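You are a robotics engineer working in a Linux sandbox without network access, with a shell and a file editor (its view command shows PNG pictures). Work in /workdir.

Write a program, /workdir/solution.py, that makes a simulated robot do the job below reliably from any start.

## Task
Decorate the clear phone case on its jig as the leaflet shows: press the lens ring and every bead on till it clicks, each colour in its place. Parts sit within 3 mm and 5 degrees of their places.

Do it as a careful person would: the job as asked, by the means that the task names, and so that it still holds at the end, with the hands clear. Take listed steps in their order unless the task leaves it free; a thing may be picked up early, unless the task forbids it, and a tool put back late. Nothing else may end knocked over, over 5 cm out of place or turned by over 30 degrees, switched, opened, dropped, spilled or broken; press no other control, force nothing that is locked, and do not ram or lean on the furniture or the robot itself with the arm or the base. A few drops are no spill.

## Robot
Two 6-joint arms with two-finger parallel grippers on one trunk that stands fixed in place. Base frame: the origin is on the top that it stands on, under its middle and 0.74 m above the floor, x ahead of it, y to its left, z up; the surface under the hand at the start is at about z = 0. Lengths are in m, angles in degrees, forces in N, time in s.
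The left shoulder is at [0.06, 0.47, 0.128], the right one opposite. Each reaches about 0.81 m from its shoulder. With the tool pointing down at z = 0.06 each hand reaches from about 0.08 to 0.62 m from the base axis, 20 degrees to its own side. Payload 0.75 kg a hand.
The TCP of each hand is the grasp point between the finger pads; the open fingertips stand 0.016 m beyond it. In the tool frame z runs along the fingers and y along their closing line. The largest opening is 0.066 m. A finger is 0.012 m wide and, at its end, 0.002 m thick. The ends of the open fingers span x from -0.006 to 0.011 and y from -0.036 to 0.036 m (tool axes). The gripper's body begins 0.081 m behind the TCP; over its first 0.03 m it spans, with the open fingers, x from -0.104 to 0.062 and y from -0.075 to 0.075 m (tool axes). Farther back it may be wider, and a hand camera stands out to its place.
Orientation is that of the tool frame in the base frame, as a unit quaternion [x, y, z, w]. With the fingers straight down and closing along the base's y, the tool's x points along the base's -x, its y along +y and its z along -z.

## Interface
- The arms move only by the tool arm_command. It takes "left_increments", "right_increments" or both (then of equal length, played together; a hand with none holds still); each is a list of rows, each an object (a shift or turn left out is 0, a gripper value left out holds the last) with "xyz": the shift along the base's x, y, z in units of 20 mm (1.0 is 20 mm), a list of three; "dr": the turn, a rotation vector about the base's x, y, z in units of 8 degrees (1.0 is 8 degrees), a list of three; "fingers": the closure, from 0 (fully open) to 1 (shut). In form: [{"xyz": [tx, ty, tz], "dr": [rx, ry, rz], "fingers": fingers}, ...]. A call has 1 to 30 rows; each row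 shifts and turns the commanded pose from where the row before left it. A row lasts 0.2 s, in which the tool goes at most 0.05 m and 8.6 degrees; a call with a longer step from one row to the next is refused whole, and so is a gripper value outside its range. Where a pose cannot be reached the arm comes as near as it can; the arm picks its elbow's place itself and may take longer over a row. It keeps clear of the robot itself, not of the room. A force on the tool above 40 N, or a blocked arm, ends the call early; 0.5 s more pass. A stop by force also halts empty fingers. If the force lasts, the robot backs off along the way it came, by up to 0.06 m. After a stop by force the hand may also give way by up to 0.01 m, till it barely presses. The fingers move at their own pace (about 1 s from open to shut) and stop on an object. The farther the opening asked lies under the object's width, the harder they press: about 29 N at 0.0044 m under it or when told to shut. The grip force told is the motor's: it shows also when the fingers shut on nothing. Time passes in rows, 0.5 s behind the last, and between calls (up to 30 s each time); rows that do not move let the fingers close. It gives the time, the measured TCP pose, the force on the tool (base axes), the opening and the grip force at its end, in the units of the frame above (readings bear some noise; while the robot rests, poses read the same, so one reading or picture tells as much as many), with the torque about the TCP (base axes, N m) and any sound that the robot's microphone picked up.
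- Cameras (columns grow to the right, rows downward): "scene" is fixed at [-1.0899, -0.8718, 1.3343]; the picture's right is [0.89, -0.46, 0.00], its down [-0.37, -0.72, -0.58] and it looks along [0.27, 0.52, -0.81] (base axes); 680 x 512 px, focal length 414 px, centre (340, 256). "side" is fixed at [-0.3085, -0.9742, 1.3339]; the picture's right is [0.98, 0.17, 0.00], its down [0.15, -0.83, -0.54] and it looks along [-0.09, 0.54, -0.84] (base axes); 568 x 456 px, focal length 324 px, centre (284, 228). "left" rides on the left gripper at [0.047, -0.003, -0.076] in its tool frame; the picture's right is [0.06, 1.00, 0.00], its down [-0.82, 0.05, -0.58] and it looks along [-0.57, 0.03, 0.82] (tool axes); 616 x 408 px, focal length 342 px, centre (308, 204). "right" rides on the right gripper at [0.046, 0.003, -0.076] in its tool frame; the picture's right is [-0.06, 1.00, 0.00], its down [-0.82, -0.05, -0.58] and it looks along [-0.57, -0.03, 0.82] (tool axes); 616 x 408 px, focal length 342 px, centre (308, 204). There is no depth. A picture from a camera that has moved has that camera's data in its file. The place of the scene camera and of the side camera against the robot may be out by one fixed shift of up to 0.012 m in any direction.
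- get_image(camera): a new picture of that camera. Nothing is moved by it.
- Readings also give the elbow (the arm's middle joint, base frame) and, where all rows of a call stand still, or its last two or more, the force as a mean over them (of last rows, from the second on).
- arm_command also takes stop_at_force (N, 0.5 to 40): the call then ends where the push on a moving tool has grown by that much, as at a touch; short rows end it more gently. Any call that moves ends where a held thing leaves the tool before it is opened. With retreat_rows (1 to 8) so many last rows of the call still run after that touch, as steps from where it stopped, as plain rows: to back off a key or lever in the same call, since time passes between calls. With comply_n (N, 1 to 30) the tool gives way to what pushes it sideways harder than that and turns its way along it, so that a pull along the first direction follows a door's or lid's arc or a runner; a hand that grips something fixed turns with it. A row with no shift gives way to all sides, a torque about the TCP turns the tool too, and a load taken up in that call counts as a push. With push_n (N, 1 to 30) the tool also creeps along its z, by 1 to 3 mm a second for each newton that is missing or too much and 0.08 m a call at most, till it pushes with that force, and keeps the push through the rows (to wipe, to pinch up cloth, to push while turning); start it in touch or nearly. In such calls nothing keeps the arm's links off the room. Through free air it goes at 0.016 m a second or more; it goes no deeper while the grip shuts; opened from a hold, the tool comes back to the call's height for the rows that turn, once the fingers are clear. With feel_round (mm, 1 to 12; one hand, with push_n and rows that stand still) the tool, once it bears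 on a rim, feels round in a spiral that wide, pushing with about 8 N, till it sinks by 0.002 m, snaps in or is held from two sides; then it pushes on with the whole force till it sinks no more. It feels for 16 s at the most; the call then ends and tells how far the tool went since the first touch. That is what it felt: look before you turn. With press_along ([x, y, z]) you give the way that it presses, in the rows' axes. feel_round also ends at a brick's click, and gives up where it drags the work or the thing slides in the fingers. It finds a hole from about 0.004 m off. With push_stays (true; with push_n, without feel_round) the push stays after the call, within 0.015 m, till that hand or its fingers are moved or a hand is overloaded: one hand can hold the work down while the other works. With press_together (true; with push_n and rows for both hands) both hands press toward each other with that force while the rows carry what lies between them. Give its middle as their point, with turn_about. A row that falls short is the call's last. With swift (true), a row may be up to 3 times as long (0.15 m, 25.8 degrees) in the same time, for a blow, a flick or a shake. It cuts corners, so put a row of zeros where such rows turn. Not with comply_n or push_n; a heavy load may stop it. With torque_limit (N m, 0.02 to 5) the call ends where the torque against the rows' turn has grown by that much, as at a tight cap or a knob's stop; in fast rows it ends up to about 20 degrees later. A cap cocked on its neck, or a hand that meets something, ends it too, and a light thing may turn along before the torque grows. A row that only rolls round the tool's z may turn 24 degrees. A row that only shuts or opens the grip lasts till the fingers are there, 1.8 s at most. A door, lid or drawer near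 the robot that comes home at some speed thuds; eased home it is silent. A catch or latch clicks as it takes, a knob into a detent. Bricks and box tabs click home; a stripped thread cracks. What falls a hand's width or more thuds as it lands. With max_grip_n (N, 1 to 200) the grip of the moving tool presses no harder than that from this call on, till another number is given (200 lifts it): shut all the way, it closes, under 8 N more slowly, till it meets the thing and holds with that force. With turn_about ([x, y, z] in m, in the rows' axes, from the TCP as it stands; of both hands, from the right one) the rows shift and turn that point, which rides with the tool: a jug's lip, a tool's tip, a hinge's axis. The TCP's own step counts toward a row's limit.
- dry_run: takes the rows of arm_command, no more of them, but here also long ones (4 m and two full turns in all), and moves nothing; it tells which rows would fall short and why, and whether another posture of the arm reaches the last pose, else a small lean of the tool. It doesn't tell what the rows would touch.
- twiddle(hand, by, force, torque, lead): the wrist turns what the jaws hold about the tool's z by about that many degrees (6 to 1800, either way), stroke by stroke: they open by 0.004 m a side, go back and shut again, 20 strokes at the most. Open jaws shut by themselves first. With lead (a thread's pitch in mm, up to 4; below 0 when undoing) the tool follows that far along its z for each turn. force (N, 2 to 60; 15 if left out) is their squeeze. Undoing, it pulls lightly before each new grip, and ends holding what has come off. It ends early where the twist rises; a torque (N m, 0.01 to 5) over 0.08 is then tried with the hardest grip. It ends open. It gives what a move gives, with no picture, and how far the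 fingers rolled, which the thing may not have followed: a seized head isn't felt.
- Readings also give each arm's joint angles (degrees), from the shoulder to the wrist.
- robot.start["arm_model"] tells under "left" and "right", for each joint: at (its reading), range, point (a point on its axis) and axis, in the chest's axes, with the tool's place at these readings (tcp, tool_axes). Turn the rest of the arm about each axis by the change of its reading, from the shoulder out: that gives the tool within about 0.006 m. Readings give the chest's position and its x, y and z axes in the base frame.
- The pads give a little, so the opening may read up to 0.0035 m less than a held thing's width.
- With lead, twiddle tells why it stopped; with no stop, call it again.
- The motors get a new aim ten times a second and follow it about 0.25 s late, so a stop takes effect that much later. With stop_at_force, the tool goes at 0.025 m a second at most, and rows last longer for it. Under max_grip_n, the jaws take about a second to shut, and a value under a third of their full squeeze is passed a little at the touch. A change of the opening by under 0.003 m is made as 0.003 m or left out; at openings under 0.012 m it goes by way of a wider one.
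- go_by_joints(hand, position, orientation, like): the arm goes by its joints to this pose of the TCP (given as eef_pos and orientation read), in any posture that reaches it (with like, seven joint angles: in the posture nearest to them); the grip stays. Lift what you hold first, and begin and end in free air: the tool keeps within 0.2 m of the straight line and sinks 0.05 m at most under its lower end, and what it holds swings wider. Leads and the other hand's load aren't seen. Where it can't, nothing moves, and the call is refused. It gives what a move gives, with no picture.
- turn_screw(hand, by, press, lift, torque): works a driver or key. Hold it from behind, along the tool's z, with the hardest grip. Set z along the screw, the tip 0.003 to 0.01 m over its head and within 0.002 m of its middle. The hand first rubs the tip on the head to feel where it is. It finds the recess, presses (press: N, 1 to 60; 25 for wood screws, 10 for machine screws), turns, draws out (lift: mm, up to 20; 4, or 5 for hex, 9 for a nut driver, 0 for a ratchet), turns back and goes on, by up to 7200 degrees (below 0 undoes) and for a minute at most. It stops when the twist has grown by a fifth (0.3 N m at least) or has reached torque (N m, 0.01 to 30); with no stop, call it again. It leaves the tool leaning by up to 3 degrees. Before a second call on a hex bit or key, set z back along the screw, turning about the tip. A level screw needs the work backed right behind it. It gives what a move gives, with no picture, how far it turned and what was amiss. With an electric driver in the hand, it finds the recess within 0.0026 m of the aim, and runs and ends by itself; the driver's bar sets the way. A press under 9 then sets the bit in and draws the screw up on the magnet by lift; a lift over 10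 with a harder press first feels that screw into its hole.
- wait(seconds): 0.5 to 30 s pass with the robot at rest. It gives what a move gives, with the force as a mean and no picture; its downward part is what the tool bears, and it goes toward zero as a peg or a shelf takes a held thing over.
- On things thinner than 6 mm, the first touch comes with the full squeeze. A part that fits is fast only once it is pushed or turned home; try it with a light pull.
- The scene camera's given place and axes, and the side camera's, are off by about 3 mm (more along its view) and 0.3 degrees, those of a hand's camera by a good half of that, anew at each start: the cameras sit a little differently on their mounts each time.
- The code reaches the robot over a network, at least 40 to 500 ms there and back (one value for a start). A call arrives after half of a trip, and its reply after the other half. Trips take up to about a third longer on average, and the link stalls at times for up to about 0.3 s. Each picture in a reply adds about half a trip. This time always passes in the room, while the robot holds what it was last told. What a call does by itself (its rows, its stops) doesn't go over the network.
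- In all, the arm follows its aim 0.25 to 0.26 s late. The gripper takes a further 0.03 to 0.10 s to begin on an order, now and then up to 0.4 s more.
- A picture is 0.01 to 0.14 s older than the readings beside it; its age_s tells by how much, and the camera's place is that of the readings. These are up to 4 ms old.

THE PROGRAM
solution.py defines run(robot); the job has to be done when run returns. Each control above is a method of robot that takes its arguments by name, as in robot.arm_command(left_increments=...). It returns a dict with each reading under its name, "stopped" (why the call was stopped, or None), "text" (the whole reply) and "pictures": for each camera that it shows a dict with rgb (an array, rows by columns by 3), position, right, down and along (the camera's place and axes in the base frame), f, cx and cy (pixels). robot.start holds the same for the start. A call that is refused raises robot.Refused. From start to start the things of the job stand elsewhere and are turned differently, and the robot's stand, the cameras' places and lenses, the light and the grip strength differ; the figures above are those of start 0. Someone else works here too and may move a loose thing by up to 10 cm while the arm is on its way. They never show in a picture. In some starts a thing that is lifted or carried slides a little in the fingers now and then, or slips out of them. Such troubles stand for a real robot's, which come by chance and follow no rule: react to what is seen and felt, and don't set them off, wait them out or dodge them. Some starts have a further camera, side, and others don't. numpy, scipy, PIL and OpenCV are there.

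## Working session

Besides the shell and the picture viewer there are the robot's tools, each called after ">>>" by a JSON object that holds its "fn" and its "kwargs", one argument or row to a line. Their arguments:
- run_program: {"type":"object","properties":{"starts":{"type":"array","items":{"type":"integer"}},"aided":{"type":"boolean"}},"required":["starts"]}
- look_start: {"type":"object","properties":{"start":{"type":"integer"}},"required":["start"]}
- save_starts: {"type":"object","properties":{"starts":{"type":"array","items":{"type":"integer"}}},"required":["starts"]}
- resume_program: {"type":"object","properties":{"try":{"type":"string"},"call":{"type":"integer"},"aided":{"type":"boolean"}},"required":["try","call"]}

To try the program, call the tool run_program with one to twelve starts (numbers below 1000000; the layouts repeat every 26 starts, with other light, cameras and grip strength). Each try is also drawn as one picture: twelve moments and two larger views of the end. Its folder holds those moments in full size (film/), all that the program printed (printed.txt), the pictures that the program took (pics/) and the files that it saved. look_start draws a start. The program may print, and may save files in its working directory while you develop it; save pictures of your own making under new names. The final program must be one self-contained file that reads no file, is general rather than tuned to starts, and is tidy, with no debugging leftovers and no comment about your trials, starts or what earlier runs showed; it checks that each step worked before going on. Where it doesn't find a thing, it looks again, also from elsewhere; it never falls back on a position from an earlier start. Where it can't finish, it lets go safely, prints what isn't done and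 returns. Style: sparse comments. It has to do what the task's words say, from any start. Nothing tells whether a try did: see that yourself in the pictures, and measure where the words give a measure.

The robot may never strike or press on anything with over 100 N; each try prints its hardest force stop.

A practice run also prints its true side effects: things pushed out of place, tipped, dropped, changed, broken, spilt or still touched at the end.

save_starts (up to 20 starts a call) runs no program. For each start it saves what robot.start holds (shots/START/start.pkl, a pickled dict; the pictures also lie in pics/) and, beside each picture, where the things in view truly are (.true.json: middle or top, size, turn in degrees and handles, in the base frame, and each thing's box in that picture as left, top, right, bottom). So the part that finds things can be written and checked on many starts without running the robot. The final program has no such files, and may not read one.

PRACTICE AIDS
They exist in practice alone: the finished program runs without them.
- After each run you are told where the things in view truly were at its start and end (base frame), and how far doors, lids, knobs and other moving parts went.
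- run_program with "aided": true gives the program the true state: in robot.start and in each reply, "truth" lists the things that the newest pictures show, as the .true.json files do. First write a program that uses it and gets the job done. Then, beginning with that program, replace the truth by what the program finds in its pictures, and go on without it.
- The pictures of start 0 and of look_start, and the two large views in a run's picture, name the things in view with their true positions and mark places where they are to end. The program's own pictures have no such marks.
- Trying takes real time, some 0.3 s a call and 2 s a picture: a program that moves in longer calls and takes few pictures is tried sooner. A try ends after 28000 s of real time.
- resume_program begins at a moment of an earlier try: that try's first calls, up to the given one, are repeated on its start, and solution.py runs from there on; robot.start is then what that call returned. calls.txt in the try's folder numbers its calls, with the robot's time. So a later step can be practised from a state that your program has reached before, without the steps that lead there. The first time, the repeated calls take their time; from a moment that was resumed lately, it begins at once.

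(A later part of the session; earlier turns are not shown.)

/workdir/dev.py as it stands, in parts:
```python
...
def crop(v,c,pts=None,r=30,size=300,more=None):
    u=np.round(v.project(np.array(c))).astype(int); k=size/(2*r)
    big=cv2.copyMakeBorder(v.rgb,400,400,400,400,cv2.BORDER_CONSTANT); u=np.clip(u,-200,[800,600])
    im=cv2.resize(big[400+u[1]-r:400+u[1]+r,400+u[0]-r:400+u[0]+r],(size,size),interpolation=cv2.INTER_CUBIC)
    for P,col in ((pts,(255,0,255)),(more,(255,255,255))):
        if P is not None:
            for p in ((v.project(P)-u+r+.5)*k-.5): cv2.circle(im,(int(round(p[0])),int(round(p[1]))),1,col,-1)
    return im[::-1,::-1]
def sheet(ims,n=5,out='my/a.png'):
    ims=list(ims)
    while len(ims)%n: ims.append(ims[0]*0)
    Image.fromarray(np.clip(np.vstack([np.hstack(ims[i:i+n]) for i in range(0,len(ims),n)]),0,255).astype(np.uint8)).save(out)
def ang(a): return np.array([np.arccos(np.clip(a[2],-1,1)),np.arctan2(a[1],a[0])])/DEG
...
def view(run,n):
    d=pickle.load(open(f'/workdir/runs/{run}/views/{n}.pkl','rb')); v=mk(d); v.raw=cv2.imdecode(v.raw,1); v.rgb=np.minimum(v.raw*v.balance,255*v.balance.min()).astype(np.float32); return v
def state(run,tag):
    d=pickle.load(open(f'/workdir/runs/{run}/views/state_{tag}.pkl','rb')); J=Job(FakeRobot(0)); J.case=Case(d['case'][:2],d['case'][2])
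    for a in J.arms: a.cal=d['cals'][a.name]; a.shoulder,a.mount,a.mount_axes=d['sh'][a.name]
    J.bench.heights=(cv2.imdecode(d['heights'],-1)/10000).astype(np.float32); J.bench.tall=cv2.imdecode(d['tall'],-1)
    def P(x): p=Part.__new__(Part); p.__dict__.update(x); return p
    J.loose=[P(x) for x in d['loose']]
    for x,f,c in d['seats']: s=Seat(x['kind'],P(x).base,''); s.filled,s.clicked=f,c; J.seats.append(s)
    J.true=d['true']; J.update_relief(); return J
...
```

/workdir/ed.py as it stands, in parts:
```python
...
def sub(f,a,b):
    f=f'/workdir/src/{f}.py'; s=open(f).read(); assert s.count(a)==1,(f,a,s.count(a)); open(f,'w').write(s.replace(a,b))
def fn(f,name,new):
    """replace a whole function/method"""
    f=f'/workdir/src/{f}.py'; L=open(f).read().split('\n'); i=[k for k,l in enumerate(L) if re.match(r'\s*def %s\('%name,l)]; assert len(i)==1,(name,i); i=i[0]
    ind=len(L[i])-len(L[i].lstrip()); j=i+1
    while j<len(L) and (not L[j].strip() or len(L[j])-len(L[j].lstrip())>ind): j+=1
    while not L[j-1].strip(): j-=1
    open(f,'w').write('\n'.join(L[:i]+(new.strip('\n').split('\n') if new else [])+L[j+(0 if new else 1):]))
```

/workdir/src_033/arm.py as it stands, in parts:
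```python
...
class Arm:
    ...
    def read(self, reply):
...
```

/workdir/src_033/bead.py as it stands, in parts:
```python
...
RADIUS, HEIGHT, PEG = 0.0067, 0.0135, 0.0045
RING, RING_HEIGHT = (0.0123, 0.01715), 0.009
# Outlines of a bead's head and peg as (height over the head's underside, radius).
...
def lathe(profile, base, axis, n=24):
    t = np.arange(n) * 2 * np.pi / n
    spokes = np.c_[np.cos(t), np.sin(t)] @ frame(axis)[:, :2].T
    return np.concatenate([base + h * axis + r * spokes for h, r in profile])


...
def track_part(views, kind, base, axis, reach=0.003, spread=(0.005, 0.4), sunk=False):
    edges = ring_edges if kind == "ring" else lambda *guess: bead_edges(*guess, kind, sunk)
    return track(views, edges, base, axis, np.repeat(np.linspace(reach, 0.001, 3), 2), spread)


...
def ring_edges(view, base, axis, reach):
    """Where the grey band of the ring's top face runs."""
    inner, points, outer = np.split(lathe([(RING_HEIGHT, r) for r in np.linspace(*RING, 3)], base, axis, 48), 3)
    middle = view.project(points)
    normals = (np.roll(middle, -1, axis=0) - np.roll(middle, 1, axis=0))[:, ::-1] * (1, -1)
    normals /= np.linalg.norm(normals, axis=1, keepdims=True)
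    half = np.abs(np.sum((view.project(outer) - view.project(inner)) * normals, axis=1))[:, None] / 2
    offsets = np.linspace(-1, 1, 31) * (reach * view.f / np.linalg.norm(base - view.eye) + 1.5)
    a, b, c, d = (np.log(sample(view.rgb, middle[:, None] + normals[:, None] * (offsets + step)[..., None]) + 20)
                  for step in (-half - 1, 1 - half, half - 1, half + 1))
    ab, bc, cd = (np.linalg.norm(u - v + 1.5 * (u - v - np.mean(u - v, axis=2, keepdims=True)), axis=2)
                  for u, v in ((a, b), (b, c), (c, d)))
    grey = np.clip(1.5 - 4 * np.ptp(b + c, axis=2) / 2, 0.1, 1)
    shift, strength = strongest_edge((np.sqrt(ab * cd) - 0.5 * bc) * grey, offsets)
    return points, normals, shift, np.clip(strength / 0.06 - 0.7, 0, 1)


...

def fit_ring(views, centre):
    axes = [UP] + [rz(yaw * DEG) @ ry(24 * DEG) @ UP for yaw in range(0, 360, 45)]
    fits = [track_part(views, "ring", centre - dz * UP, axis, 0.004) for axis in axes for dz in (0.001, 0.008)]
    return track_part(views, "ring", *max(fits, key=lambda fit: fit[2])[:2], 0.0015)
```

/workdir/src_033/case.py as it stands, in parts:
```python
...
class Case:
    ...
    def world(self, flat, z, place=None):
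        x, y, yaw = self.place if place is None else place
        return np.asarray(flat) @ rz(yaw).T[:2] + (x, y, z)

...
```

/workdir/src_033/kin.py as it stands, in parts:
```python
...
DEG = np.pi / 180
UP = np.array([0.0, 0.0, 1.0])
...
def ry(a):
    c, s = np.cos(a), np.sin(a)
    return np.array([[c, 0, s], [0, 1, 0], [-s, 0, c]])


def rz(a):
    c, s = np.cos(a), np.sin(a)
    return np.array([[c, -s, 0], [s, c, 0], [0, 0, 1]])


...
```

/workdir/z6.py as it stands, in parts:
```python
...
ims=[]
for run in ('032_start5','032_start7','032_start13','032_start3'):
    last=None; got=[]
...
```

>>> {"fn": "run_program", "kwargs": {
  "starts": [100,101,102,103,104,105,106,107]
}}

```text
start 100: the program ran to its end; ended at 1401 s after 732 calls; force stops 0; side effects: none; picture: runs/033_start100/film.png
truly, at the start (base frame, m): lens ring middle [0.4, -0.245, 0.013], turned -90.0 degrees; purple bead middle [0.37, -0.155, 0.007], turned 127.0 degrees; yellow bead middle [0.195, -0.157, 0.007], turned 55.0 degrees; green bead middle [0.336, -0.35, 0.007], turned -24.0 degrees; red bead middle [0.189, 0.012, 0.007], turned -78.0 degrees; green bead middle [0.23, -0.234, 0.015], turned -51.0 degrees; blue bead middle [0.437, -0.288, 0.007], turned -139.0 degrees; red bead middle [0.378, 0.175, 0.015], turned 59.0 degrees; green bead middle [0.421, 0.151, 0.015], turned 34.0 degrees; yellow bead middle [0.231, -0.298, 0.015], turned 134.0 degrees; yellow bead middle [0.415, 0.05, 0.015], turned 132.0 degrees; red bead middle [0.398, 0.11, 0.015], turned -60.0 degrees; green bead middle [0.359, 0.003, 0.007], turned 131.0 degrees; bead phone case middle [0.328, -0.07, 0.029], turned -90.0 degrees; case jig middle [0.328, -0.07,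 0.015], turned -90.0 degrees; left bead board middle [0.328, 0.105, 0.007], turned -90.0 degrees
truly, at the end (base frame, m): lens ring middle [0.386, -0.05, 0.036], turned -90.0 degrees; purple bead middle [0.384, -0.095, 0.041], turned -44.0 degrees; yellow bead middle [0.335, -0.095, 0.041], turned 116.0 degrees; green bead middle [0.335, -0.045, 0.041], turned 22.0 degrees; red bead middle [0.346, -0.07, 0.041], turned 85.0 degrees; green bead middle [0.358, -0.095, 0.041], turned 45.0 degrees; yellow bead middle [0.288, -0.095, 0.041], turned 179.0 degrees; blue bead middle [0.323, -0.07, 0.041], turned 59.0 degrees; yellow bead middle [0.311, -0.045, 0.041], turned 51.0 degrees; green bead middle [0.311, -0.095, 0.041], turned 74.0 degrees; red bead middle [0.299, -0.07, 0.041], turned 44.0 degrees; green bead middle [0.288, -0.045, 0.041], turned 104.0 degrees; yellow bead middle [0.358, -0.045, 0.041], turned 78.0 degrees; yellow bead middle [0.276, -0.07, 0.041], turned 89.0 degrees; red bead middle [0.264, -0.045, 0.041], turned 105.0 degrees; green bead middle [0.264, -0.095, 0.041], turned -142.0 degrees
The ring and all beads have clicked into their places.

start 101: the program ran to its end; ended at 1524 s after 756 calls; force stops 0; side effects: none; picture: runs/033_start101/film.png
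truly, at the start (base frame, m): lens ring middle [0.4, -0.245, 0.013], turned -90.0 degrees; purple bead middle [0.412, -0.194, 0.015], turned 118.0 degrees; green bead middle [0.385, -0.33, 0.007], turned -118.0 degrees; green bead middle [0.378, -0.191, 0.015], turned 45.0 degrees; green bead middle [0.357, 0.192, 0.007], turned -105.0 degrees; red bead middle [0.332, 0.015, 0.007], turned -81.0 degrees; green bead middle [0.426, 0.165, 0.015], turned -158.0 degrees; yellow bead middle [0.339, -0.139, 0.007], turned 175.0 degrees; yellow bead middle [0.393, 0.109, 0.015], turned -9.0 degrees; green bead middle [0.41, 0.064, 0.015], turned 82.0 degrees; left bead board middle [0.328, 0.105, 0.007], turned -90.0 degrees; right bead board middle [0.328, -0.245, 0.007], turned -90.0 degrees; bead phone case middle [0.328, -0.07, 0.029], turned -90.0 degrees; case jig middle [0.328, -0.07, 0.015], turned -90.0 degrees; bead case leaflet middle [0.58, -0.111, 0.133], turned -85.0 degrees; lens board middle [0.098, 0.085, -0.136], turned -90.0 degrees
truly, at the end (base frame, m): lens ring middle [0.386, -0.051, 0.036], turned -60.0 degrees; purple bead middle [0.384, -0.095, 0.041], turned -135.0 degrees; yellow bead middle [0.359, -0.045, 0.041], turned 59.0 degrees; green bead middle [0.358, -0.095, 0.041], turned 79.0 degrees; red bead middle [0.265, -0.045, 0.041], turned 175.0 degrees; green bead middle [0.335, -0.045, 0.041], turned 79.0 degrees; yellow bead middle [0.312, -0.045, 0.041], turned 109.0 degrees; blue bead middle [0.323, -0.07, 0.041], turned -70.0 degrees; yellow bead middle [0.288, -0.095, 0.041], turned 75.0 degrees; green bead middle [0.288, -0.045, 0.041], turned 104.0 degrees; red bead middle [0.347, -0.07, 0.041], turned 150.0 degrees; green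 bead middle [0.264, -0.095, 0.041], turned 42.0 degrees; yellow bead middle [0.335, -0.095, 0.041], turned -74.0 degrees; yellow bead middle [0.276, -0.07, 0.041], turned 42.0 degrees; red bead middle [0.3, -0.07, 0.041], turned -53.0 degrees; green bead middle [0.311, -0.095, 0.041], turned 82.0 degrees
The ring and all beads have clicked into their places.

start 102: the program ran to its end; ended at 1504 s after 751 calls; force stops 0; side effects: none; picture: runs/033_start102/film.png
truly, at the start (base frame, m): lens ring middle [0.4, -0.095, 0.013], turned -90.0 degrees; yellow bead middle [0.415, -0.03, 0.015], turned -132.0 degrees; green bead middle [0.334, 0.009, 0.007], turned -143.0 degrees; green bead middle [0.4, 0.324, 0.015], turned -176.0 degrees; red bead middle [0.286, 0.347, 0.007], turned 3.0 degrees; green bead middle [0.354, 0.167, 0.007], turned 96.0 degrees; yellow bead middle [0.388, 0.261, 0.015], turned -74.0 degrees; red bead middle [0.437, 0.247, 0.007], turned 159.0 degrees; green bead middle [0.39, 0.186, 0.015], turned -57.0 degrees; right bead board middle [0.328, -0.095, 0.007], turned -90.0 degrees; bead phone case middle [0.328, 0.08, 0.029], turned -90.0 degrees; case jig middle [0.328, 0.08, 0.015], turned -90.0 degrees; bead case leaflet middle [0.59, 0.008, 0.133], turned -85.0 degrees; left bead board middle [0.328, 0.255, 0.007], turned -90.0 degrees
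truly, at the end (base frame, m): lens ring middle [0.386, 0.1, 0.036], turned -16.0 degrees; purple bead middle [0.384, 0.055, 0.041], turned 89.0 degrees; yellow bead middle [0.276, 0.08, 0.041], turned 75.0 degrees; green bead middle [0.358, 0.055, 0.041], turned 92.0 degrees; red bead middle [0.347, 0.08, 0.041], turned 137.0 degrees; green bead middle [0.264, 0.055, 0.041], turned -79.0 degrees; yellow bead middle [0.335, 0.055, 0.041], turned 136.0 degrees; blue bead middle [0.323, 0.08, 0.041], turned 27.0 degrees; yellow bead middle [0.311, 0.105, 0.041], turned -110.0 degrees; green bead middle [0.335, 0.105, 0.041], turned 136.0 degrees; red bead middle [0.3, 0.08, 0.041], turned -44.0 degrees; green bead middle [0.311, 0.055, 0.041], turned 27.0 degrees; yellow bead middle [0.358, 0.105, 0.041], turned 107.0 degrees; yellow bead middle [0.288, 0.055, 0.041], turned 120.0 degrees; red bead middle [0.264, 0.105, 0.041], turned 136.0 degrees; green bead middle [0.288, 0.105, 0.041], turned 120.0 degrees
truly, parts that move: brown carton left bottom flap turns from 90 (shut) to 0 (open) degrees: 0 at the start, 0 to 0 on the way, 0 at the end; brown carton back bottom flap turns from 90 (shut) to 0 (open) degrees: 0 at the start, 0 to 0 on the way, 0 at the end
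purple bead 1 from the lens end: the fingers do not get down to the part
purple bead 1 from the lens end: the fingers do not get down to the part
red bead 10 from the lens end: the part has moved
The ring and all beads have clicked into their places.

start 103: the program ran to its end; ended at 1603 s after 746 calls; force stops 0; side effects: none; picture: runs/033_start103/film.png
truly, at the start (base frame, m): lens ring middle [0.438, -0.167, 0.01], turned 43.0 degrees; purple bead middle [0.38, -0.092, 0.015], turned -138.0 degrees; green bead middle [0.405, -0.264, 0.007], turned -169.0 degrees; green bead middle [0.4, 0.155, 0.015], turned 162.0 degrees; red bead middle [0.385, 0.299, 0.007], turned -2.0 degrees; green bead middle [0.437, 0.122, 0.007], turned 70.0 degrees; yellow bead middle [0.455, -0.219, 0.007], turned 89.0 degrees; red bead middle [0.438, 0.199, 0.007], turned -26.0 degrees; green bead middle [0.317, 0.293, 0.007], turned -9.0 degrees; bead phone case middle [0.328, 0.03, 0.029], turned -90.0 degrees; right bead board middle [0.328, -0.145, 0.007], turned -90.0 degrees; case jig middle [0.328, 0.03, 0.015], turned -90.0 degrees; left bead board middle [0.328, 0.205, 0.007], turned -90.0 degrees; bead case leaflet middle [0.581, 0.064, 0.133], turned -89.0 degrees; lens board middle [0.098, 0.185, -0.136], turned -90.0 degrees
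truly, at the end (base frame, m): lens ring middle [0.385, 0.05, 0.036], turned 72.0 degrees; yellow bead middle [0.358, 0.056, 0.041], turned 21.0 degrees; green bead middle [0.311, 0.006, 0.041], turned -69.0 degrees; red bead middle [0.346, 0.031, 0.041], turned 120.0 degrees; yellow bead middle [0.276, 0.031, 0.041], turned 126.0 degrees; blue bead middle [0.323, 0.031, 0.041], turned 75.0 degrees; yellow bead middle [0.287, 0.006, 0.041], turned 118.0 degrees; green bead middle [0.287, 0.056, 0.041], turned 119.0 degrees; red bead middle [0.264, 0.056, 0.041], turned 23.0 degrees; green bead middle [0.264, 0.006, 0.041], turned 111.0 degrees; yellow bead middle [0.311, 0.056, 0.041], turned -89.0 degrees; yellow bead middle [0.334, 0.006, 0.041], turned -145.0 degrees; red bead middle [0.299, 0.031, 0.041], turned 47.0 degrees; green bead middle [0.334, 0.056, 0.041], turned -153.0 degrees; denim shorts middle [0.297, 0.614, 0.033], its own corners (two of the hem, then the upper outer ends) [[0.287, 0.568, 0.001], [0.417, 0.577, 0.001], [0.415, 0.682, 0.006], [0.267, 0.707, 0.002]], the middle of its top edge [0.373, 0.634, 0.001], 18% lying open; yellow backdrop cloth middle [0.332, -0.607, 0.027], its own corners [[0.269, -0.503, 0.001], [0.334, -0.564, 0.001], [0.393, -0.661, 0.029], [0.372, -0.554, 0.017]], 18% lying open
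green bead 9 from the lens end: the part is not where it was seen
The ring and all beads have clicked into their places.

start 104: the program ran to its end; ended at 1252 s after 660 calls; force stops 0; side effects: none; picture: runs/033_start104/film.png
truly, at the start (base frame, m): lens ring middle [0.4, -0.295, 0.013], turned -90.0 degrees; yellow bead middle [0.425, -0.233, 0.015], turned 127.0 degrees; blue bead middle [0.387, -0.19, 0.007], turned 85.0 degrees; denim shorts middle [0.297, 0.464, 0.033], its own corners (two of the hem, then the upper outer ends) [[0.287, 0.418, 0.001], [0.417, 0.427, 0.001], [0.416, 0.532, 0.006], [0.267, 0.557, 0.002]], the middle of its top edge [0.373, 0.484, 0.001], 18% lying open; right bead board middle [0.328, -0.295, 0.007], turned -90.0 degrees; bead phone case middle [0.328, -0.12, 0.029], turned -90.0 degrees; case jig middle [0.328, -0.12, 0.015], turned -90.0 degrees; yellow backdrop cloth middle [0.332, -0.758, 0.027], its own corners [[0.269, -0.653, 0.001], [0.334, -0.714, 0.001], [0.393, -0.811, 0.029], [0.371, -0.704, 0.017]], 18% lying open
truly, at the end (base frame, m): lens ring middle [0.386, -0.1, 0.036], turned 89.0 degrees; purple bead middle [0.384, -0.145, 0.041], turned 15.0 degrees; yellow bead middle [0.335, -0.145, 0.041], turned 44.0 degrees; green bead middle [0.358, -0.145, 0.041], turned 16.0 degrees; red bead middle [0.346, -0.12, 0.041], turned 46.0 degrees; green bead middle [0.335, -0.095, 0.041], turned 45.0 degrees; yellow bead middle [0.311, -0.095, 0.041], turned 29.0 degrees; blue bead middle [0.323, -0.12, 0.041], turned -99.0 degrees; yellow bead middle [0.288, -0.145, 0.041], turned 61.0 degrees; green bead middle [0.288, -0.095, 0.041], turned -5.0 degrees; red bead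 middle [0.299, -0.12, 0.041], turned 75.0 degrees; green bead middle [0.311, -0.145, 0.041], turned -100.0 degrees; yellow bead middle [0.358, -0.095, 0.041], turned 31.0 degrees; yellow bead middle [0.276, -0.12, 0.041], turned 76.0 degrees; red bead middle [0.264, -0.095, 0.041], turned -143.0 degrees; green bead middle [0.264, -0.145, 0.041], turned 60.0 degrees
truly, parts that move: brown carton back bottom flap turns from 90 (shut) to 0 (open) degrees: 0 at the start, 0 to 0 on the way, 0 at the end
The ring and all beads have clicked into their places.

start 105: the program ran to its end; ended at 1542 s after 694 calls; force stops 0; side effects: none; picture: runs/033_start105/film.png
truly, at the start (base frame, m): lens ring middle [0.433, -0.179, 0.011], turned -117.0 degrees; yellow bead middle [0.402, -0.13, 0.015], turned 44.0 degrees; green bead middle [0.415, -0.264, 0.007], turned 43.0 degrees; red bead middle [0.274, 0.1, 0.007], turned -99.0 degrees; green bead middle [0.305, -0.145, 0.019], turned -90.0 degrees; blue bead middle [0.424, -0.06, 0.007], turned -133.0 degrees; green bead middle [0.383, 0.139, 0.015], turned -116.0 degrees; red bead middle [0.392, 0.202, 0.015], turned 78.0 degrees; green bead middle [0.35, 0.253, 0.019], turned -90.0 degrees; yellow bead middle [0.461, 0.133, 0.007], turned 155.0 degrees; red bead middle [0.311, 0.106, 0.007], turned -174.0 degrees; green bead middle [0.349, 0.29, 0.007], turned 11.0 degrees; right bead board middle [0.328, -0.145, 0.007], turned -90.0 degrees; bead phone case middle [0.328, 0.03, 0.029], turned -90.0 degrees; case jig middle [0.328, 0.03, 0.015], turned -90.0 degrees; left bead board middle [0.328, 0.205, 0.007], turned -90.0 degrees
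truly, at the end (base frame, m): lens ring middle [0.386, 0.05, 0.036], turned -90.0 degrees; purple bead middle [0.384, 0.005, 0.041], turned -152.0 degrees; yellow bead middle [0.311, 0.055, 0.041], turned 92.0 degrees; green bead middle [0.311, 0.005, 0.041], turned 76.0 degrees; red bead middle [0.347, 0.03, 0.041], turned -24.0 degrees; green bead middle [0.358, 0.005, 0.041], turned -92.0 degrees; yellow bead middle [0.288, 0.005, 0.041], turned 120.0 degrees; blue bead middle [0.323, 0.03, 0.041], turned 76.0 degrees; yellow bead middle [0.335, 0.005, 0.041], turned 105.0 degrees; green bead middle [0.264, 0.005, 0.041], turned 100.0 degrees; red bead middle [0.264, 0.055, 0.041], turned 135.0 degrees; green bead middle [0.288, 0.055, 0.041], turned -123.0 degrees; yellow bead middle [0.358, 0.055, 0.041], turned -109.0 degrees; yellow bead middle [0.276, 0.03, 0.041], turned -133.0 degrees; red bead middle [0.3, 0.03, 0.041], turned 12.0 degrees; green bead middle [0.335, 0.055, 0.041], turned 120.0 degrees
The ring and all beads have clicked into their places.

start 106: the program ran to its end; ended at 1264 s after 656 calls; force stops 0; side effects: none; picture: runs/033_start106/film.png
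truly, at the start (base frame, m): lens ring middle [0.436, -0.241, 0.01], turned 29.0 degrees; green bead middle [0.381, -0.289, 0.015], turned -96.0 degrees; green bead middle [0.361, -0.162, 0.007], turned 64.0 degrees; blue bead middle [0.419, -0.161, 0.007], turned -83.0 degrees; green bead middle [0.446, 0.105, 0.007], turned 14.0 degrees; red bead middle [0.321, -0.002, 0.008], turned -48.0 degrees; green bead middle [0.421, 0.072, 0.015], turned -87.0 degrees; yellow bead middle [0.321, 0.189, 0.007], turned 43.0 degrees; red bead middle [0.381, 0.114, 0.015], turned 168.0 degrees; right bead board middle [0.328, -0.245, 0.007], turned -90.0 degrees; bead phone case middle [0.328, -0.07, 0.029], turned -90.0 degrees; case jig middle [0.328, -0.07, 0.015], turned -90.0 degrees; left bead board middle [0.328, 0.105, 0.007], turned -90.0 degrees; bead case leaflet middle [0.586, -0.107, 0.133], turned -90.0 degrees
truly, at the end (base frame, m): lens ring middle [0.386, -0.05, 0.036], turned 162.0 degrees; purple bead middle [0.384, -0.095, 0.041], turned 45.0 degrees; yellow bead middle [0.335, -0.095, 0.041], turned 1.0 degrees; green bead middle [0.358, -0.095, 0.041], turned 30.0 degrees; red bead middle [0.346, -0.07, 0.041], turned 46.0 degrees; green bead middle [0.335, -0.045, 0.041], turned 96.0 degrees; yellow bead middle [0.276, -0.07, 0.041], turned 89.0 degrees; blue bead middle [0.323, -0.07, 0.041], turned 44.0 degrees; yellow bead middle [0.311, -0.045, 0.041], turned 61.0 degrees; green bead middle [0.264, -0.095, 0.041], turned 153.0 degrees; red bead middle [0.264, -0.045, 0.041], turned 33.0 degrees; green bead middle [0.311, -0.095, 0.041], turned 74.0 degrees; yellow bead middle [0.358, -0.045, 0.041], turned -84.0 degrees; yellow bead middle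 [0.288, -0.095, 0.041], turned 75.0 degrees; red bead middle [0.299, -0.07, 0.041], turned 90.0 degrees; green bead middle [0.288, -0.045, 0.041], turned 91.0 degrees
green bead 3 from the lens end: the part has moved
The ring and all beads have clicked into their places.

start 107: the program ran to its end; ended at 1169 s after 629 calls; force stops 0; side effects: none; picture: runs/033_start107/film.png
truly, at the start (base frame, m): lens ring middle [0.418, -0.204, 0.013], turned -97.0 degrees; yellow bead middle [0.26, 0.203, 0.019], turned -90.0 degrees; blue bead middle [0.431, -0.142, 0.015], turned -168.0 degrees; green bead middle [0.305, 0.155, 0.019], turned -90.0 degrees; red bead middle [0.388, 0.059, 0.007], turned 100.0 degrees; green bead middle [0.427, 0.164, 0.015], turned -109.0 degrees; yellow bead middle [0.362, -0.099, 0.007], turned 58.0 degrees; yellow bead middle [0.407, 0.116, 0.015], turned 55.0 degrees; red bead middle [0.421, 0.223, 0.015], turned -83.0 degrees; green bead middle [0.276, 0.239, 0.007], turned -47.0 degrees; right bead board middle [0.346, -0.195, 0.007], turned -97.0 degrees; bead phone case middle [0.328, -0.02, 0.029], turned -90.0 degrees; case jig middle [0.328, -0.02, 0.015], turned -90.0 degrees; left bead board middle [0.328, 0.155, 0.007], turned -90.0 degrees; bead case leaflet middle [0.579, 0.009, 0.133], turned -87.0 degrees
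truly, at the end (base frame, m): lens ring middle [0.386, -0.001, 0.036], turned 65.0 degrees; purple bead middle [0.384, -0.045, 0.041], turned -150.0 degrees; yellow bead middle [0.358, 0.005, 0.041], turned -151.0 degrees; green bead middle [0.311, -0.045, 0.041], turned 57.0 degrees; red bead middle [0.3, -0.02, 0.041], turned 105.0 degrees; green bead middle [0.358, -0.045, 0.041], turned 97.0 degrees; yellow bead middle [0.335, -0.045, 0.041], turned -86.0 degrees; blue bead middle [0.323, -0.02, 0.041], turned 66.0 degrees; yellow bead middle [0.288, -0.045, 0.041], turned 107.0 degrees; green bead middle [0.288, 0.005, 0.041], turned 103.0 degrees; red bead middle [0.347, -0.02, 0.041], turned -39.0 degrees; green bead middle [0.264, -0.045, 0.041], turned 44.0 degrees; yellow bead middle [0.311, 0.005, 0.041], turned -178.0 degrees; yellow bead middle [0.276, -0.02, 0.041], turned 104.0 degrees; red bead middle [0.264, 0.005, 0.041], turned 119.0 degrees; green bead middle [0.335, 0.005, 0.041], turned 89.0 degrees
truly, parts that move: brown carton left bottom flap turns from 90 (shut) to 0 (open) degrees: 0 at the start, 0 to 0 on the way, 0 at the end; brown carton front bottom flap turns from 90 (shut) to 0 (open) degrees: 0 at the start, 0 to 0 on the way, 0 at the end
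The ring and all beads have clicked into their places.
```

View /workdir/runs/033_start103/film.png

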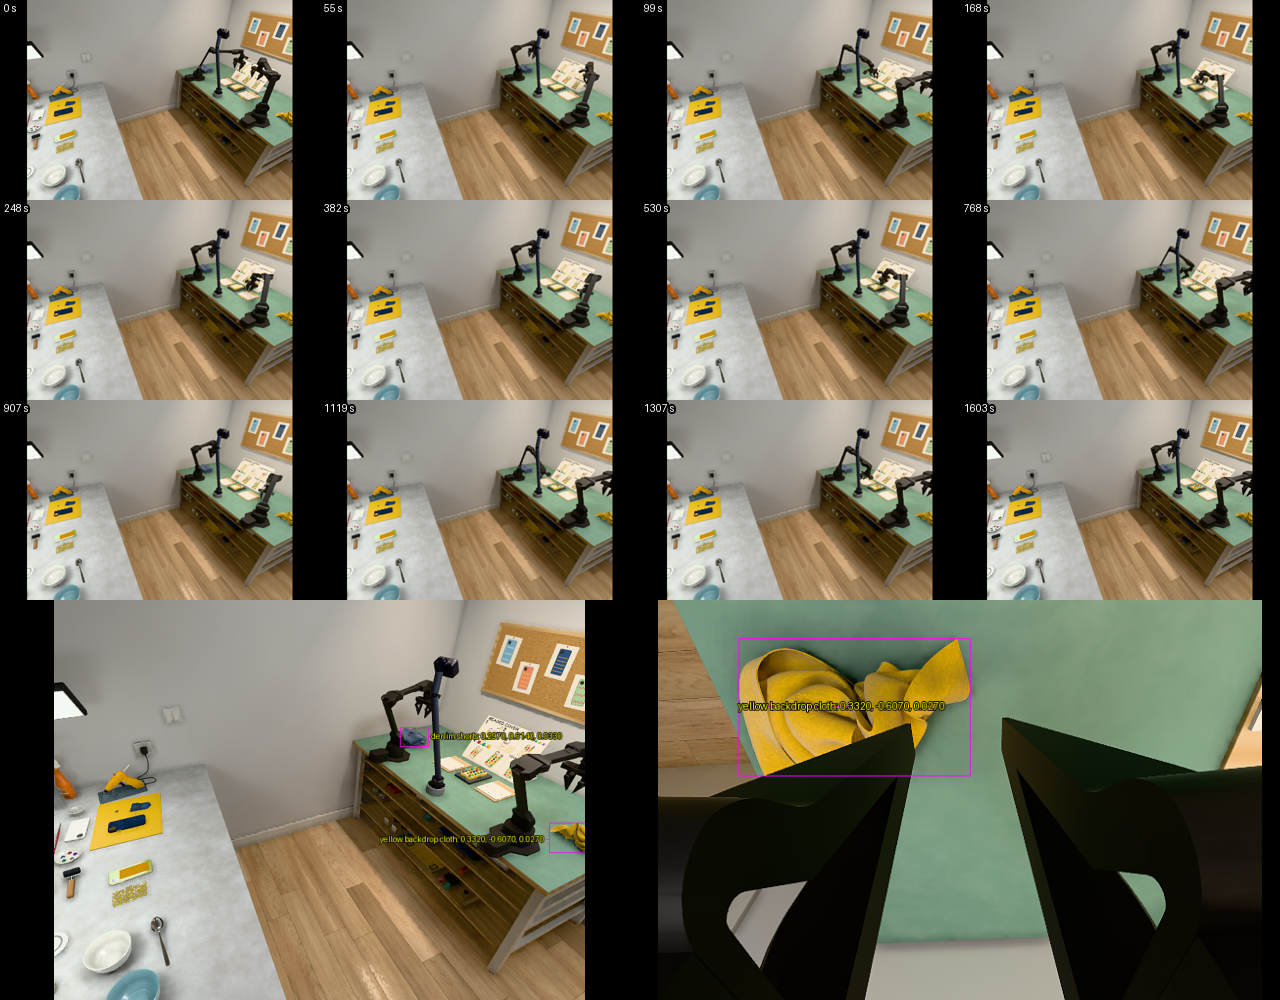

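```bash
cd /workdir && ls runs/033_start103 runs/033_start103/film && ls runs/033_start103/pics | tail -8 && cat runs/033_start103/printed.txt | cut -c1-300 && tail -5 runs/033_start103/calls.txt | cut -c1-300
```

```text
runs/033_start103:
calls.txt
film
film.png
pics
printed.txt
solution.py

runs/033_start103/film:
00_0s.png
01_55s.png
02_99s.png
03_168s.png
04_248s.png
05_382s.png
06_530s.png
07_768s.png
08_907s.png
09_1119s.png
10_1307s.png
11_1603s.png
793_left.json
793_left.png
795_left.json
795_left.png
805_left.json
805_left.png
807_left.json
807_left.png
green bead 9 from the lens end: the part is not where it was seen
The ring and all beads have clicked into their places.
742 1592.5 s arm_command
743 1592.9 s get_image
744 1595.3 s arm_command
745 1595.7 s get_image
746 1602.9 s arm_command
```

```bash
cd /workdir && cat > last.py <<'E'
import sys,glob,os,cv2,numpy as np
ims=[]
for d in sorted(glob.glob(f'runs/{sys.argv[1]}_start*'),key=lambda d:int(d.split('start')[1])):
    fs=sorted(glob.glob(d+'/pics/*.png'),key=lambda f:int(os.path.basename(f).split('_')[0]))
    im=cv2.imread(fs[-1])[::-1,::-1]; h,w=im.shape[:2]
    im=im[max(h//2-90,0):h,w//2-160:w//2+160]; im=cv2.resize(im,(320,294))
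    ims.append(cv2.putText(im.copy(),d.split('start')[1],(5,20),0,.7,(255,0,255),2))
while len(ims)%4: ims.append(ims[0]*0)
cv2.imwrite('my/last.png',np.vstack([np.hstack(ims[i:i+4]) for i in range(0,len(ims),4)]))
E
python3 last.py 033
```

```text
(no output)
```

View /workdir/my/last.png

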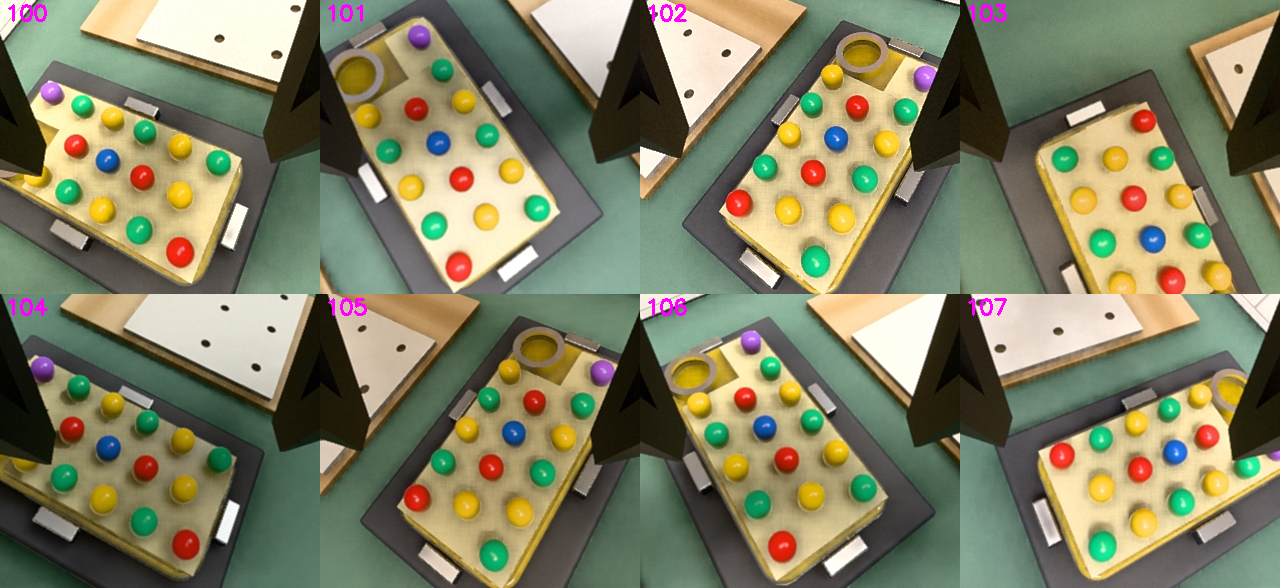

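```bash
cd /workdir && cat > t_ring.py <<'E'
exec(open('dev.py').read())
sets={'032_start5':[80,81,82],'032_start7':[37,38,39,41,42,43],'032_start13':[49,50,51,55,56,57]}
ims=[]
for run,ns in sets.items():
    J=state(run,0)
    for n in ns:
        v=view(run,n); t=[t for t in v.truth if t['name']=='lens ring']
        if not t: continue
        t=t[0]; c=J.case.world(np.array(t['centre'][:2])-J.true[:2],t['centre'][2])
        if n==ns[0]: print(run,t)
        ims.append(cv2.putText(np.ascontiguousarray(crop(v,c,r=50,size=250)),str(n),(5,20),0,.7,(255,0,255),2))
sheet(ims,5)
E
python3 t_ring.py; grep -n "INJECT drop ring" -A3 runs/032_start{5,7,13}/log.txt | cut -c1-200
```

```text
032_start5 {'name': 'lens ring', 'centre': [0.432, -0.015, 0.015], 'size': [0.034, 0.034, 0.009], 'yaw': -169.0, 'tilt': 133, 'foot_top_z': [-0.002, 0.033]}
032_start7 {'name': 'lens ring', 'centre': [0.434, -0.119, 0.009], 'size': [0.034, 0.034, 0.009], 'yaw': -42.0, 'tilt': 163, 'foot_top_z': [-0.001, 0.019]}
032_start13 {'name': 'lens ring', 'centre': [0.432, -0.061, 0.015], 'size': [0.034, 0.034, 0.009], 'yaw': 50.0, 'tilt': 134, 'foot_top_z': [-0.005, 0.036]}
runs/032_start5/log.txt:10:  81  157  200    ! INJECT drop ring 7 13
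runs/032_start5/log.txt-11-  82  161  204    TROUBLE check_grip the part has slipped out of the fingers  v33:0.93/5 v34:0.80/0 v35:0.73/0 v36 []
runs/032_start5/log.txt-12-  87  176  222  search v37-38 [[88, -74, 18]]
runs/032_start5/log.txt-13-  90  189  235   OUTDATED False v39
--
runs/032_start5/log.txt:19: 117  242  306    ! INJECT drop ring 7 13
runs/032_start5/log.txt-20- 118  245  313    TROUBLE check_grip the part has slipped out of the fingers  v39:0.92/9 v46:0.89/1 v47:0.87/1 v48 []
runs/032_start5/log.txt-21- 177  369  484  search v49-76 []
runs/032_start5/log.txt-22- 177  369  484    TROUBLE fetch no such part is to be seen  v39:0.92/9 v46:0.89/1 v47:0.87/1 v76 []
--
runs/032_start7/log.txt:10:  78  133  181    ! INJECT drop ring 13 17
runs/032_start7/log.txt-11-  79  138  187    TROUBLE check_grip the part has slipped out of the fingers  v32:0.98/27 v33:0.78/26 v34:0.75/27 v35 []
runs/032_start7/log.txt-12-  81  142  193  search v36-36 [[108, -97, 4]]
runs/032_start7/log.txt-13-  87  154  207    TROUBLE inspect the part is not where it was seen  v37:0.50/8 v38:0.40/20 v39:0.28/5 v39 0.28 [0.1 0.2 0.7]
--
runs/032_start13/log.txt:10:  83  138  189    ! INJECT drop ring 13 20
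runs/032_start13/log.txt-11-  84  143  194    TROUBLE check_grip the part has slipped out of the fingers  v32:0.98/6 v33:0.95/0 v34:0.87/0 v35 []
runs/032_start13/log.txt-12-  88  150  203  search v36-37 [[81, -42, 24]]
runs/032_start13/log.txt-13-  94  159  216  inspect right [ 79.8 -40.4  31.4] [ 35.8 -36.9]  v38:0.96/37 v39:0.77/36 v40:0.77/36 err [-0.2  0.6  0.4] tilt 36
--
runs/032_start13/log.txt:18: 105  177  238    ! INJECT drop ring 5 11
runs/032_start13/log.txt-19- 106  179  241    TROUBLE check_grip the part has slipped out of the fingers  v38:0.96/37 v39:0.77/36 v40:0.77/36 v41 []
runs/032_start13/log.txt-20- 122  216  287  search v42-48 [[104, -38, 4]]
runs/032_start13/log.txt-21- 128  226  299    TROUBLE inspect the part is not where it was seen  v49:0.68/55 v50:0.53/54 v51:0.30/30 v51 0.30 [0.  0.2 0.2]
```

View /workdir/my/a.png

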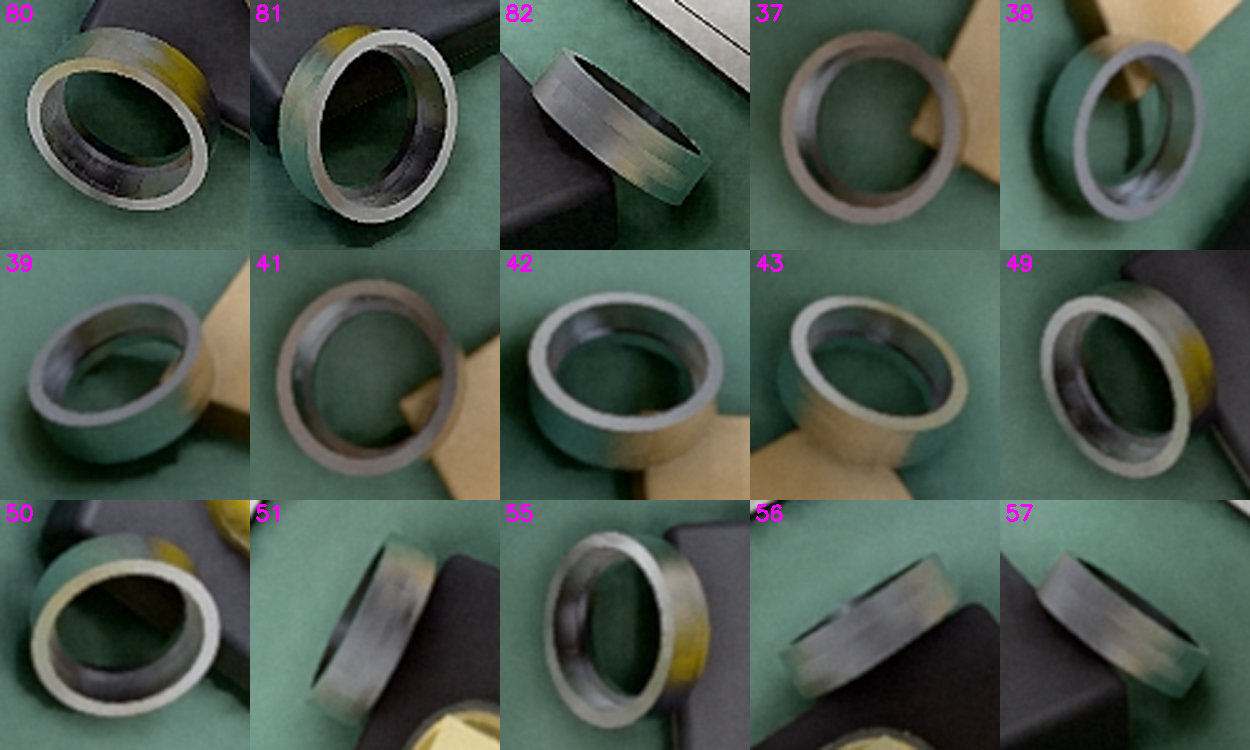

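```bash
cd /workdir && cat ed.py | head -30 && python3 - <<'E'
from ed import *
sub('bead','RING, RING_HEIGHT = (0.0123, 0.01715), 0.009','RING, RING_UNDERSIDE, RING_HEIGHT = (0.0123, 0.01715), (0.0143, 0.01715), 0.009')
sub('bead','''    """Where the grey band of the ring's top face runs."""
    inner, points, outer = np.split(lathe([(RING_HEIGHT, r) for r in np.linspace(*RING, 3)], base, axis, 48), 3)
''','''    """Where the grey band of the ring's face runs; the underside's is narrower than the top's."""
    height, band = (RING_HEIGHT, RING) if (view.eye - base) @ axis > 0 else (0, RING_UNDERSIDE)
    inner, points, outer = np.split(lathe([(height, r) for r in np.linspace(*band, 3)], base, axis, 48), 3)
''')
fn('bead','fit_ring','''def fit_ring(views, centre):
    """The best pose of the ring near this place; steep and overturned poses are tried if no other one fits well."""
    fits = []
    for tilts in ((0, 24), (50, 80, 100, 130, 156, 180)):
        axes = [rz(yaw * DEG) @ ry(tilt * DEG) @ UP for tilt in tilts for yaw in range(0, 360, 30 if tilt % 180 else 360)]
        rough = [track_part(views, "ring", centre + dz * UP - axis * RING_HEIGHT / 2, axis, 0.004)
                 for axis in axes for dz in (0.0035, -0.0035)]
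        fits.append(track_part(views, "ring", *max(rough, key=lambda fit: fit[2])[:2], 0.0015))
        if fits[0][2] > 0.7:
            break
    return max(fits, key=lambda fit: fit[2])
''')
E
cat > t_ring.py <<'E'
exec(open('dev.py').read())
sets=[('032_start5',[80,81]),('032_start7',[37,38,39]),('032_start7',[41,42,43]),('032_start13',[49,50])]
for run,ns in sets:
    J=state(run,0); vs=[view(run,n) for n in ns]; t=[t for t in vs[0].truth if t['name']=='lens ring'][0]
    c=J.case.world(np.array(t['centre'][:2])-J.true[:2],t['centre'][2]); out=[]
    RING_UNDERSIDE=(.0143,.01715); t0=time.time(); b,a,s=fit_ring(vs,c); print(run,t['tilt'],ang(a),round(s,2),(b+a*.0045-c)*1000,round(time.time()-t0,1))
    for r in (.0135,.0138,.0141,.0144,.0147,.015):
        RING_UNDERSIDE=(r,.01715); out.append(track_part(vs,'ring',b,a,.0015)[2])
    print(np.array(out))
E
python3 t_ring.py
```

```text
import re
def sub(f,a,b):
    f=f'/workdir/src/{f}.py'; s=open(f).read(); assert s.count(a)==1,(f,a,s.count(a)); open(f,'w').write(s.replace(a,b))
def fn(f,name,new):
    """replace a whole function/method"""
    f=f'/workdir/src/{f}.py'; L=open(f).read().split('\n'); i=[k for k,l in enumerate(L) if re.match(r'\s*def %s\('%name,l)]; assert len(i)==1,(name,i); i=i[0]
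    ind=len(L[i])-len(L[i].lstrip()); j=i+1
    while j<len(L) and (not L[j].strip() or len(L[j])-len(L[j].lstrip())>ind): j+=1
    while not L[j-1].strip(): j-=1
    open(f,'w').write('\n'.join(L[:i]+(new.strip('\n').split('\n') if new else [])+L[j+(0 if new else 1):]))
032_start5 133 [132.43 178.98] 0.9 [-0.49 -0.13  0.76] 1.4
[0.71 0.83 0.93 0.87 0.76 0.66]
032_start7 163 [ 162.59 -146.76] 0.73 [-0.06  0.42  0.77] 2.1
[0.52 0.66 0.74 0.7  0.58 0.49]
032_start7 163 [ 163.13 -147.48] 0.68 [-0.18  0.08  0.24] 2.1
[0.49 0.59 0.65 0.69 0.67 0.62]
032_start13 134 [133.56 179.68] 0.9 [ 0.25  0.65 -0.49] 1.5
[0.68 0.74 0.84 0.93 0.92 0.8 ]
```

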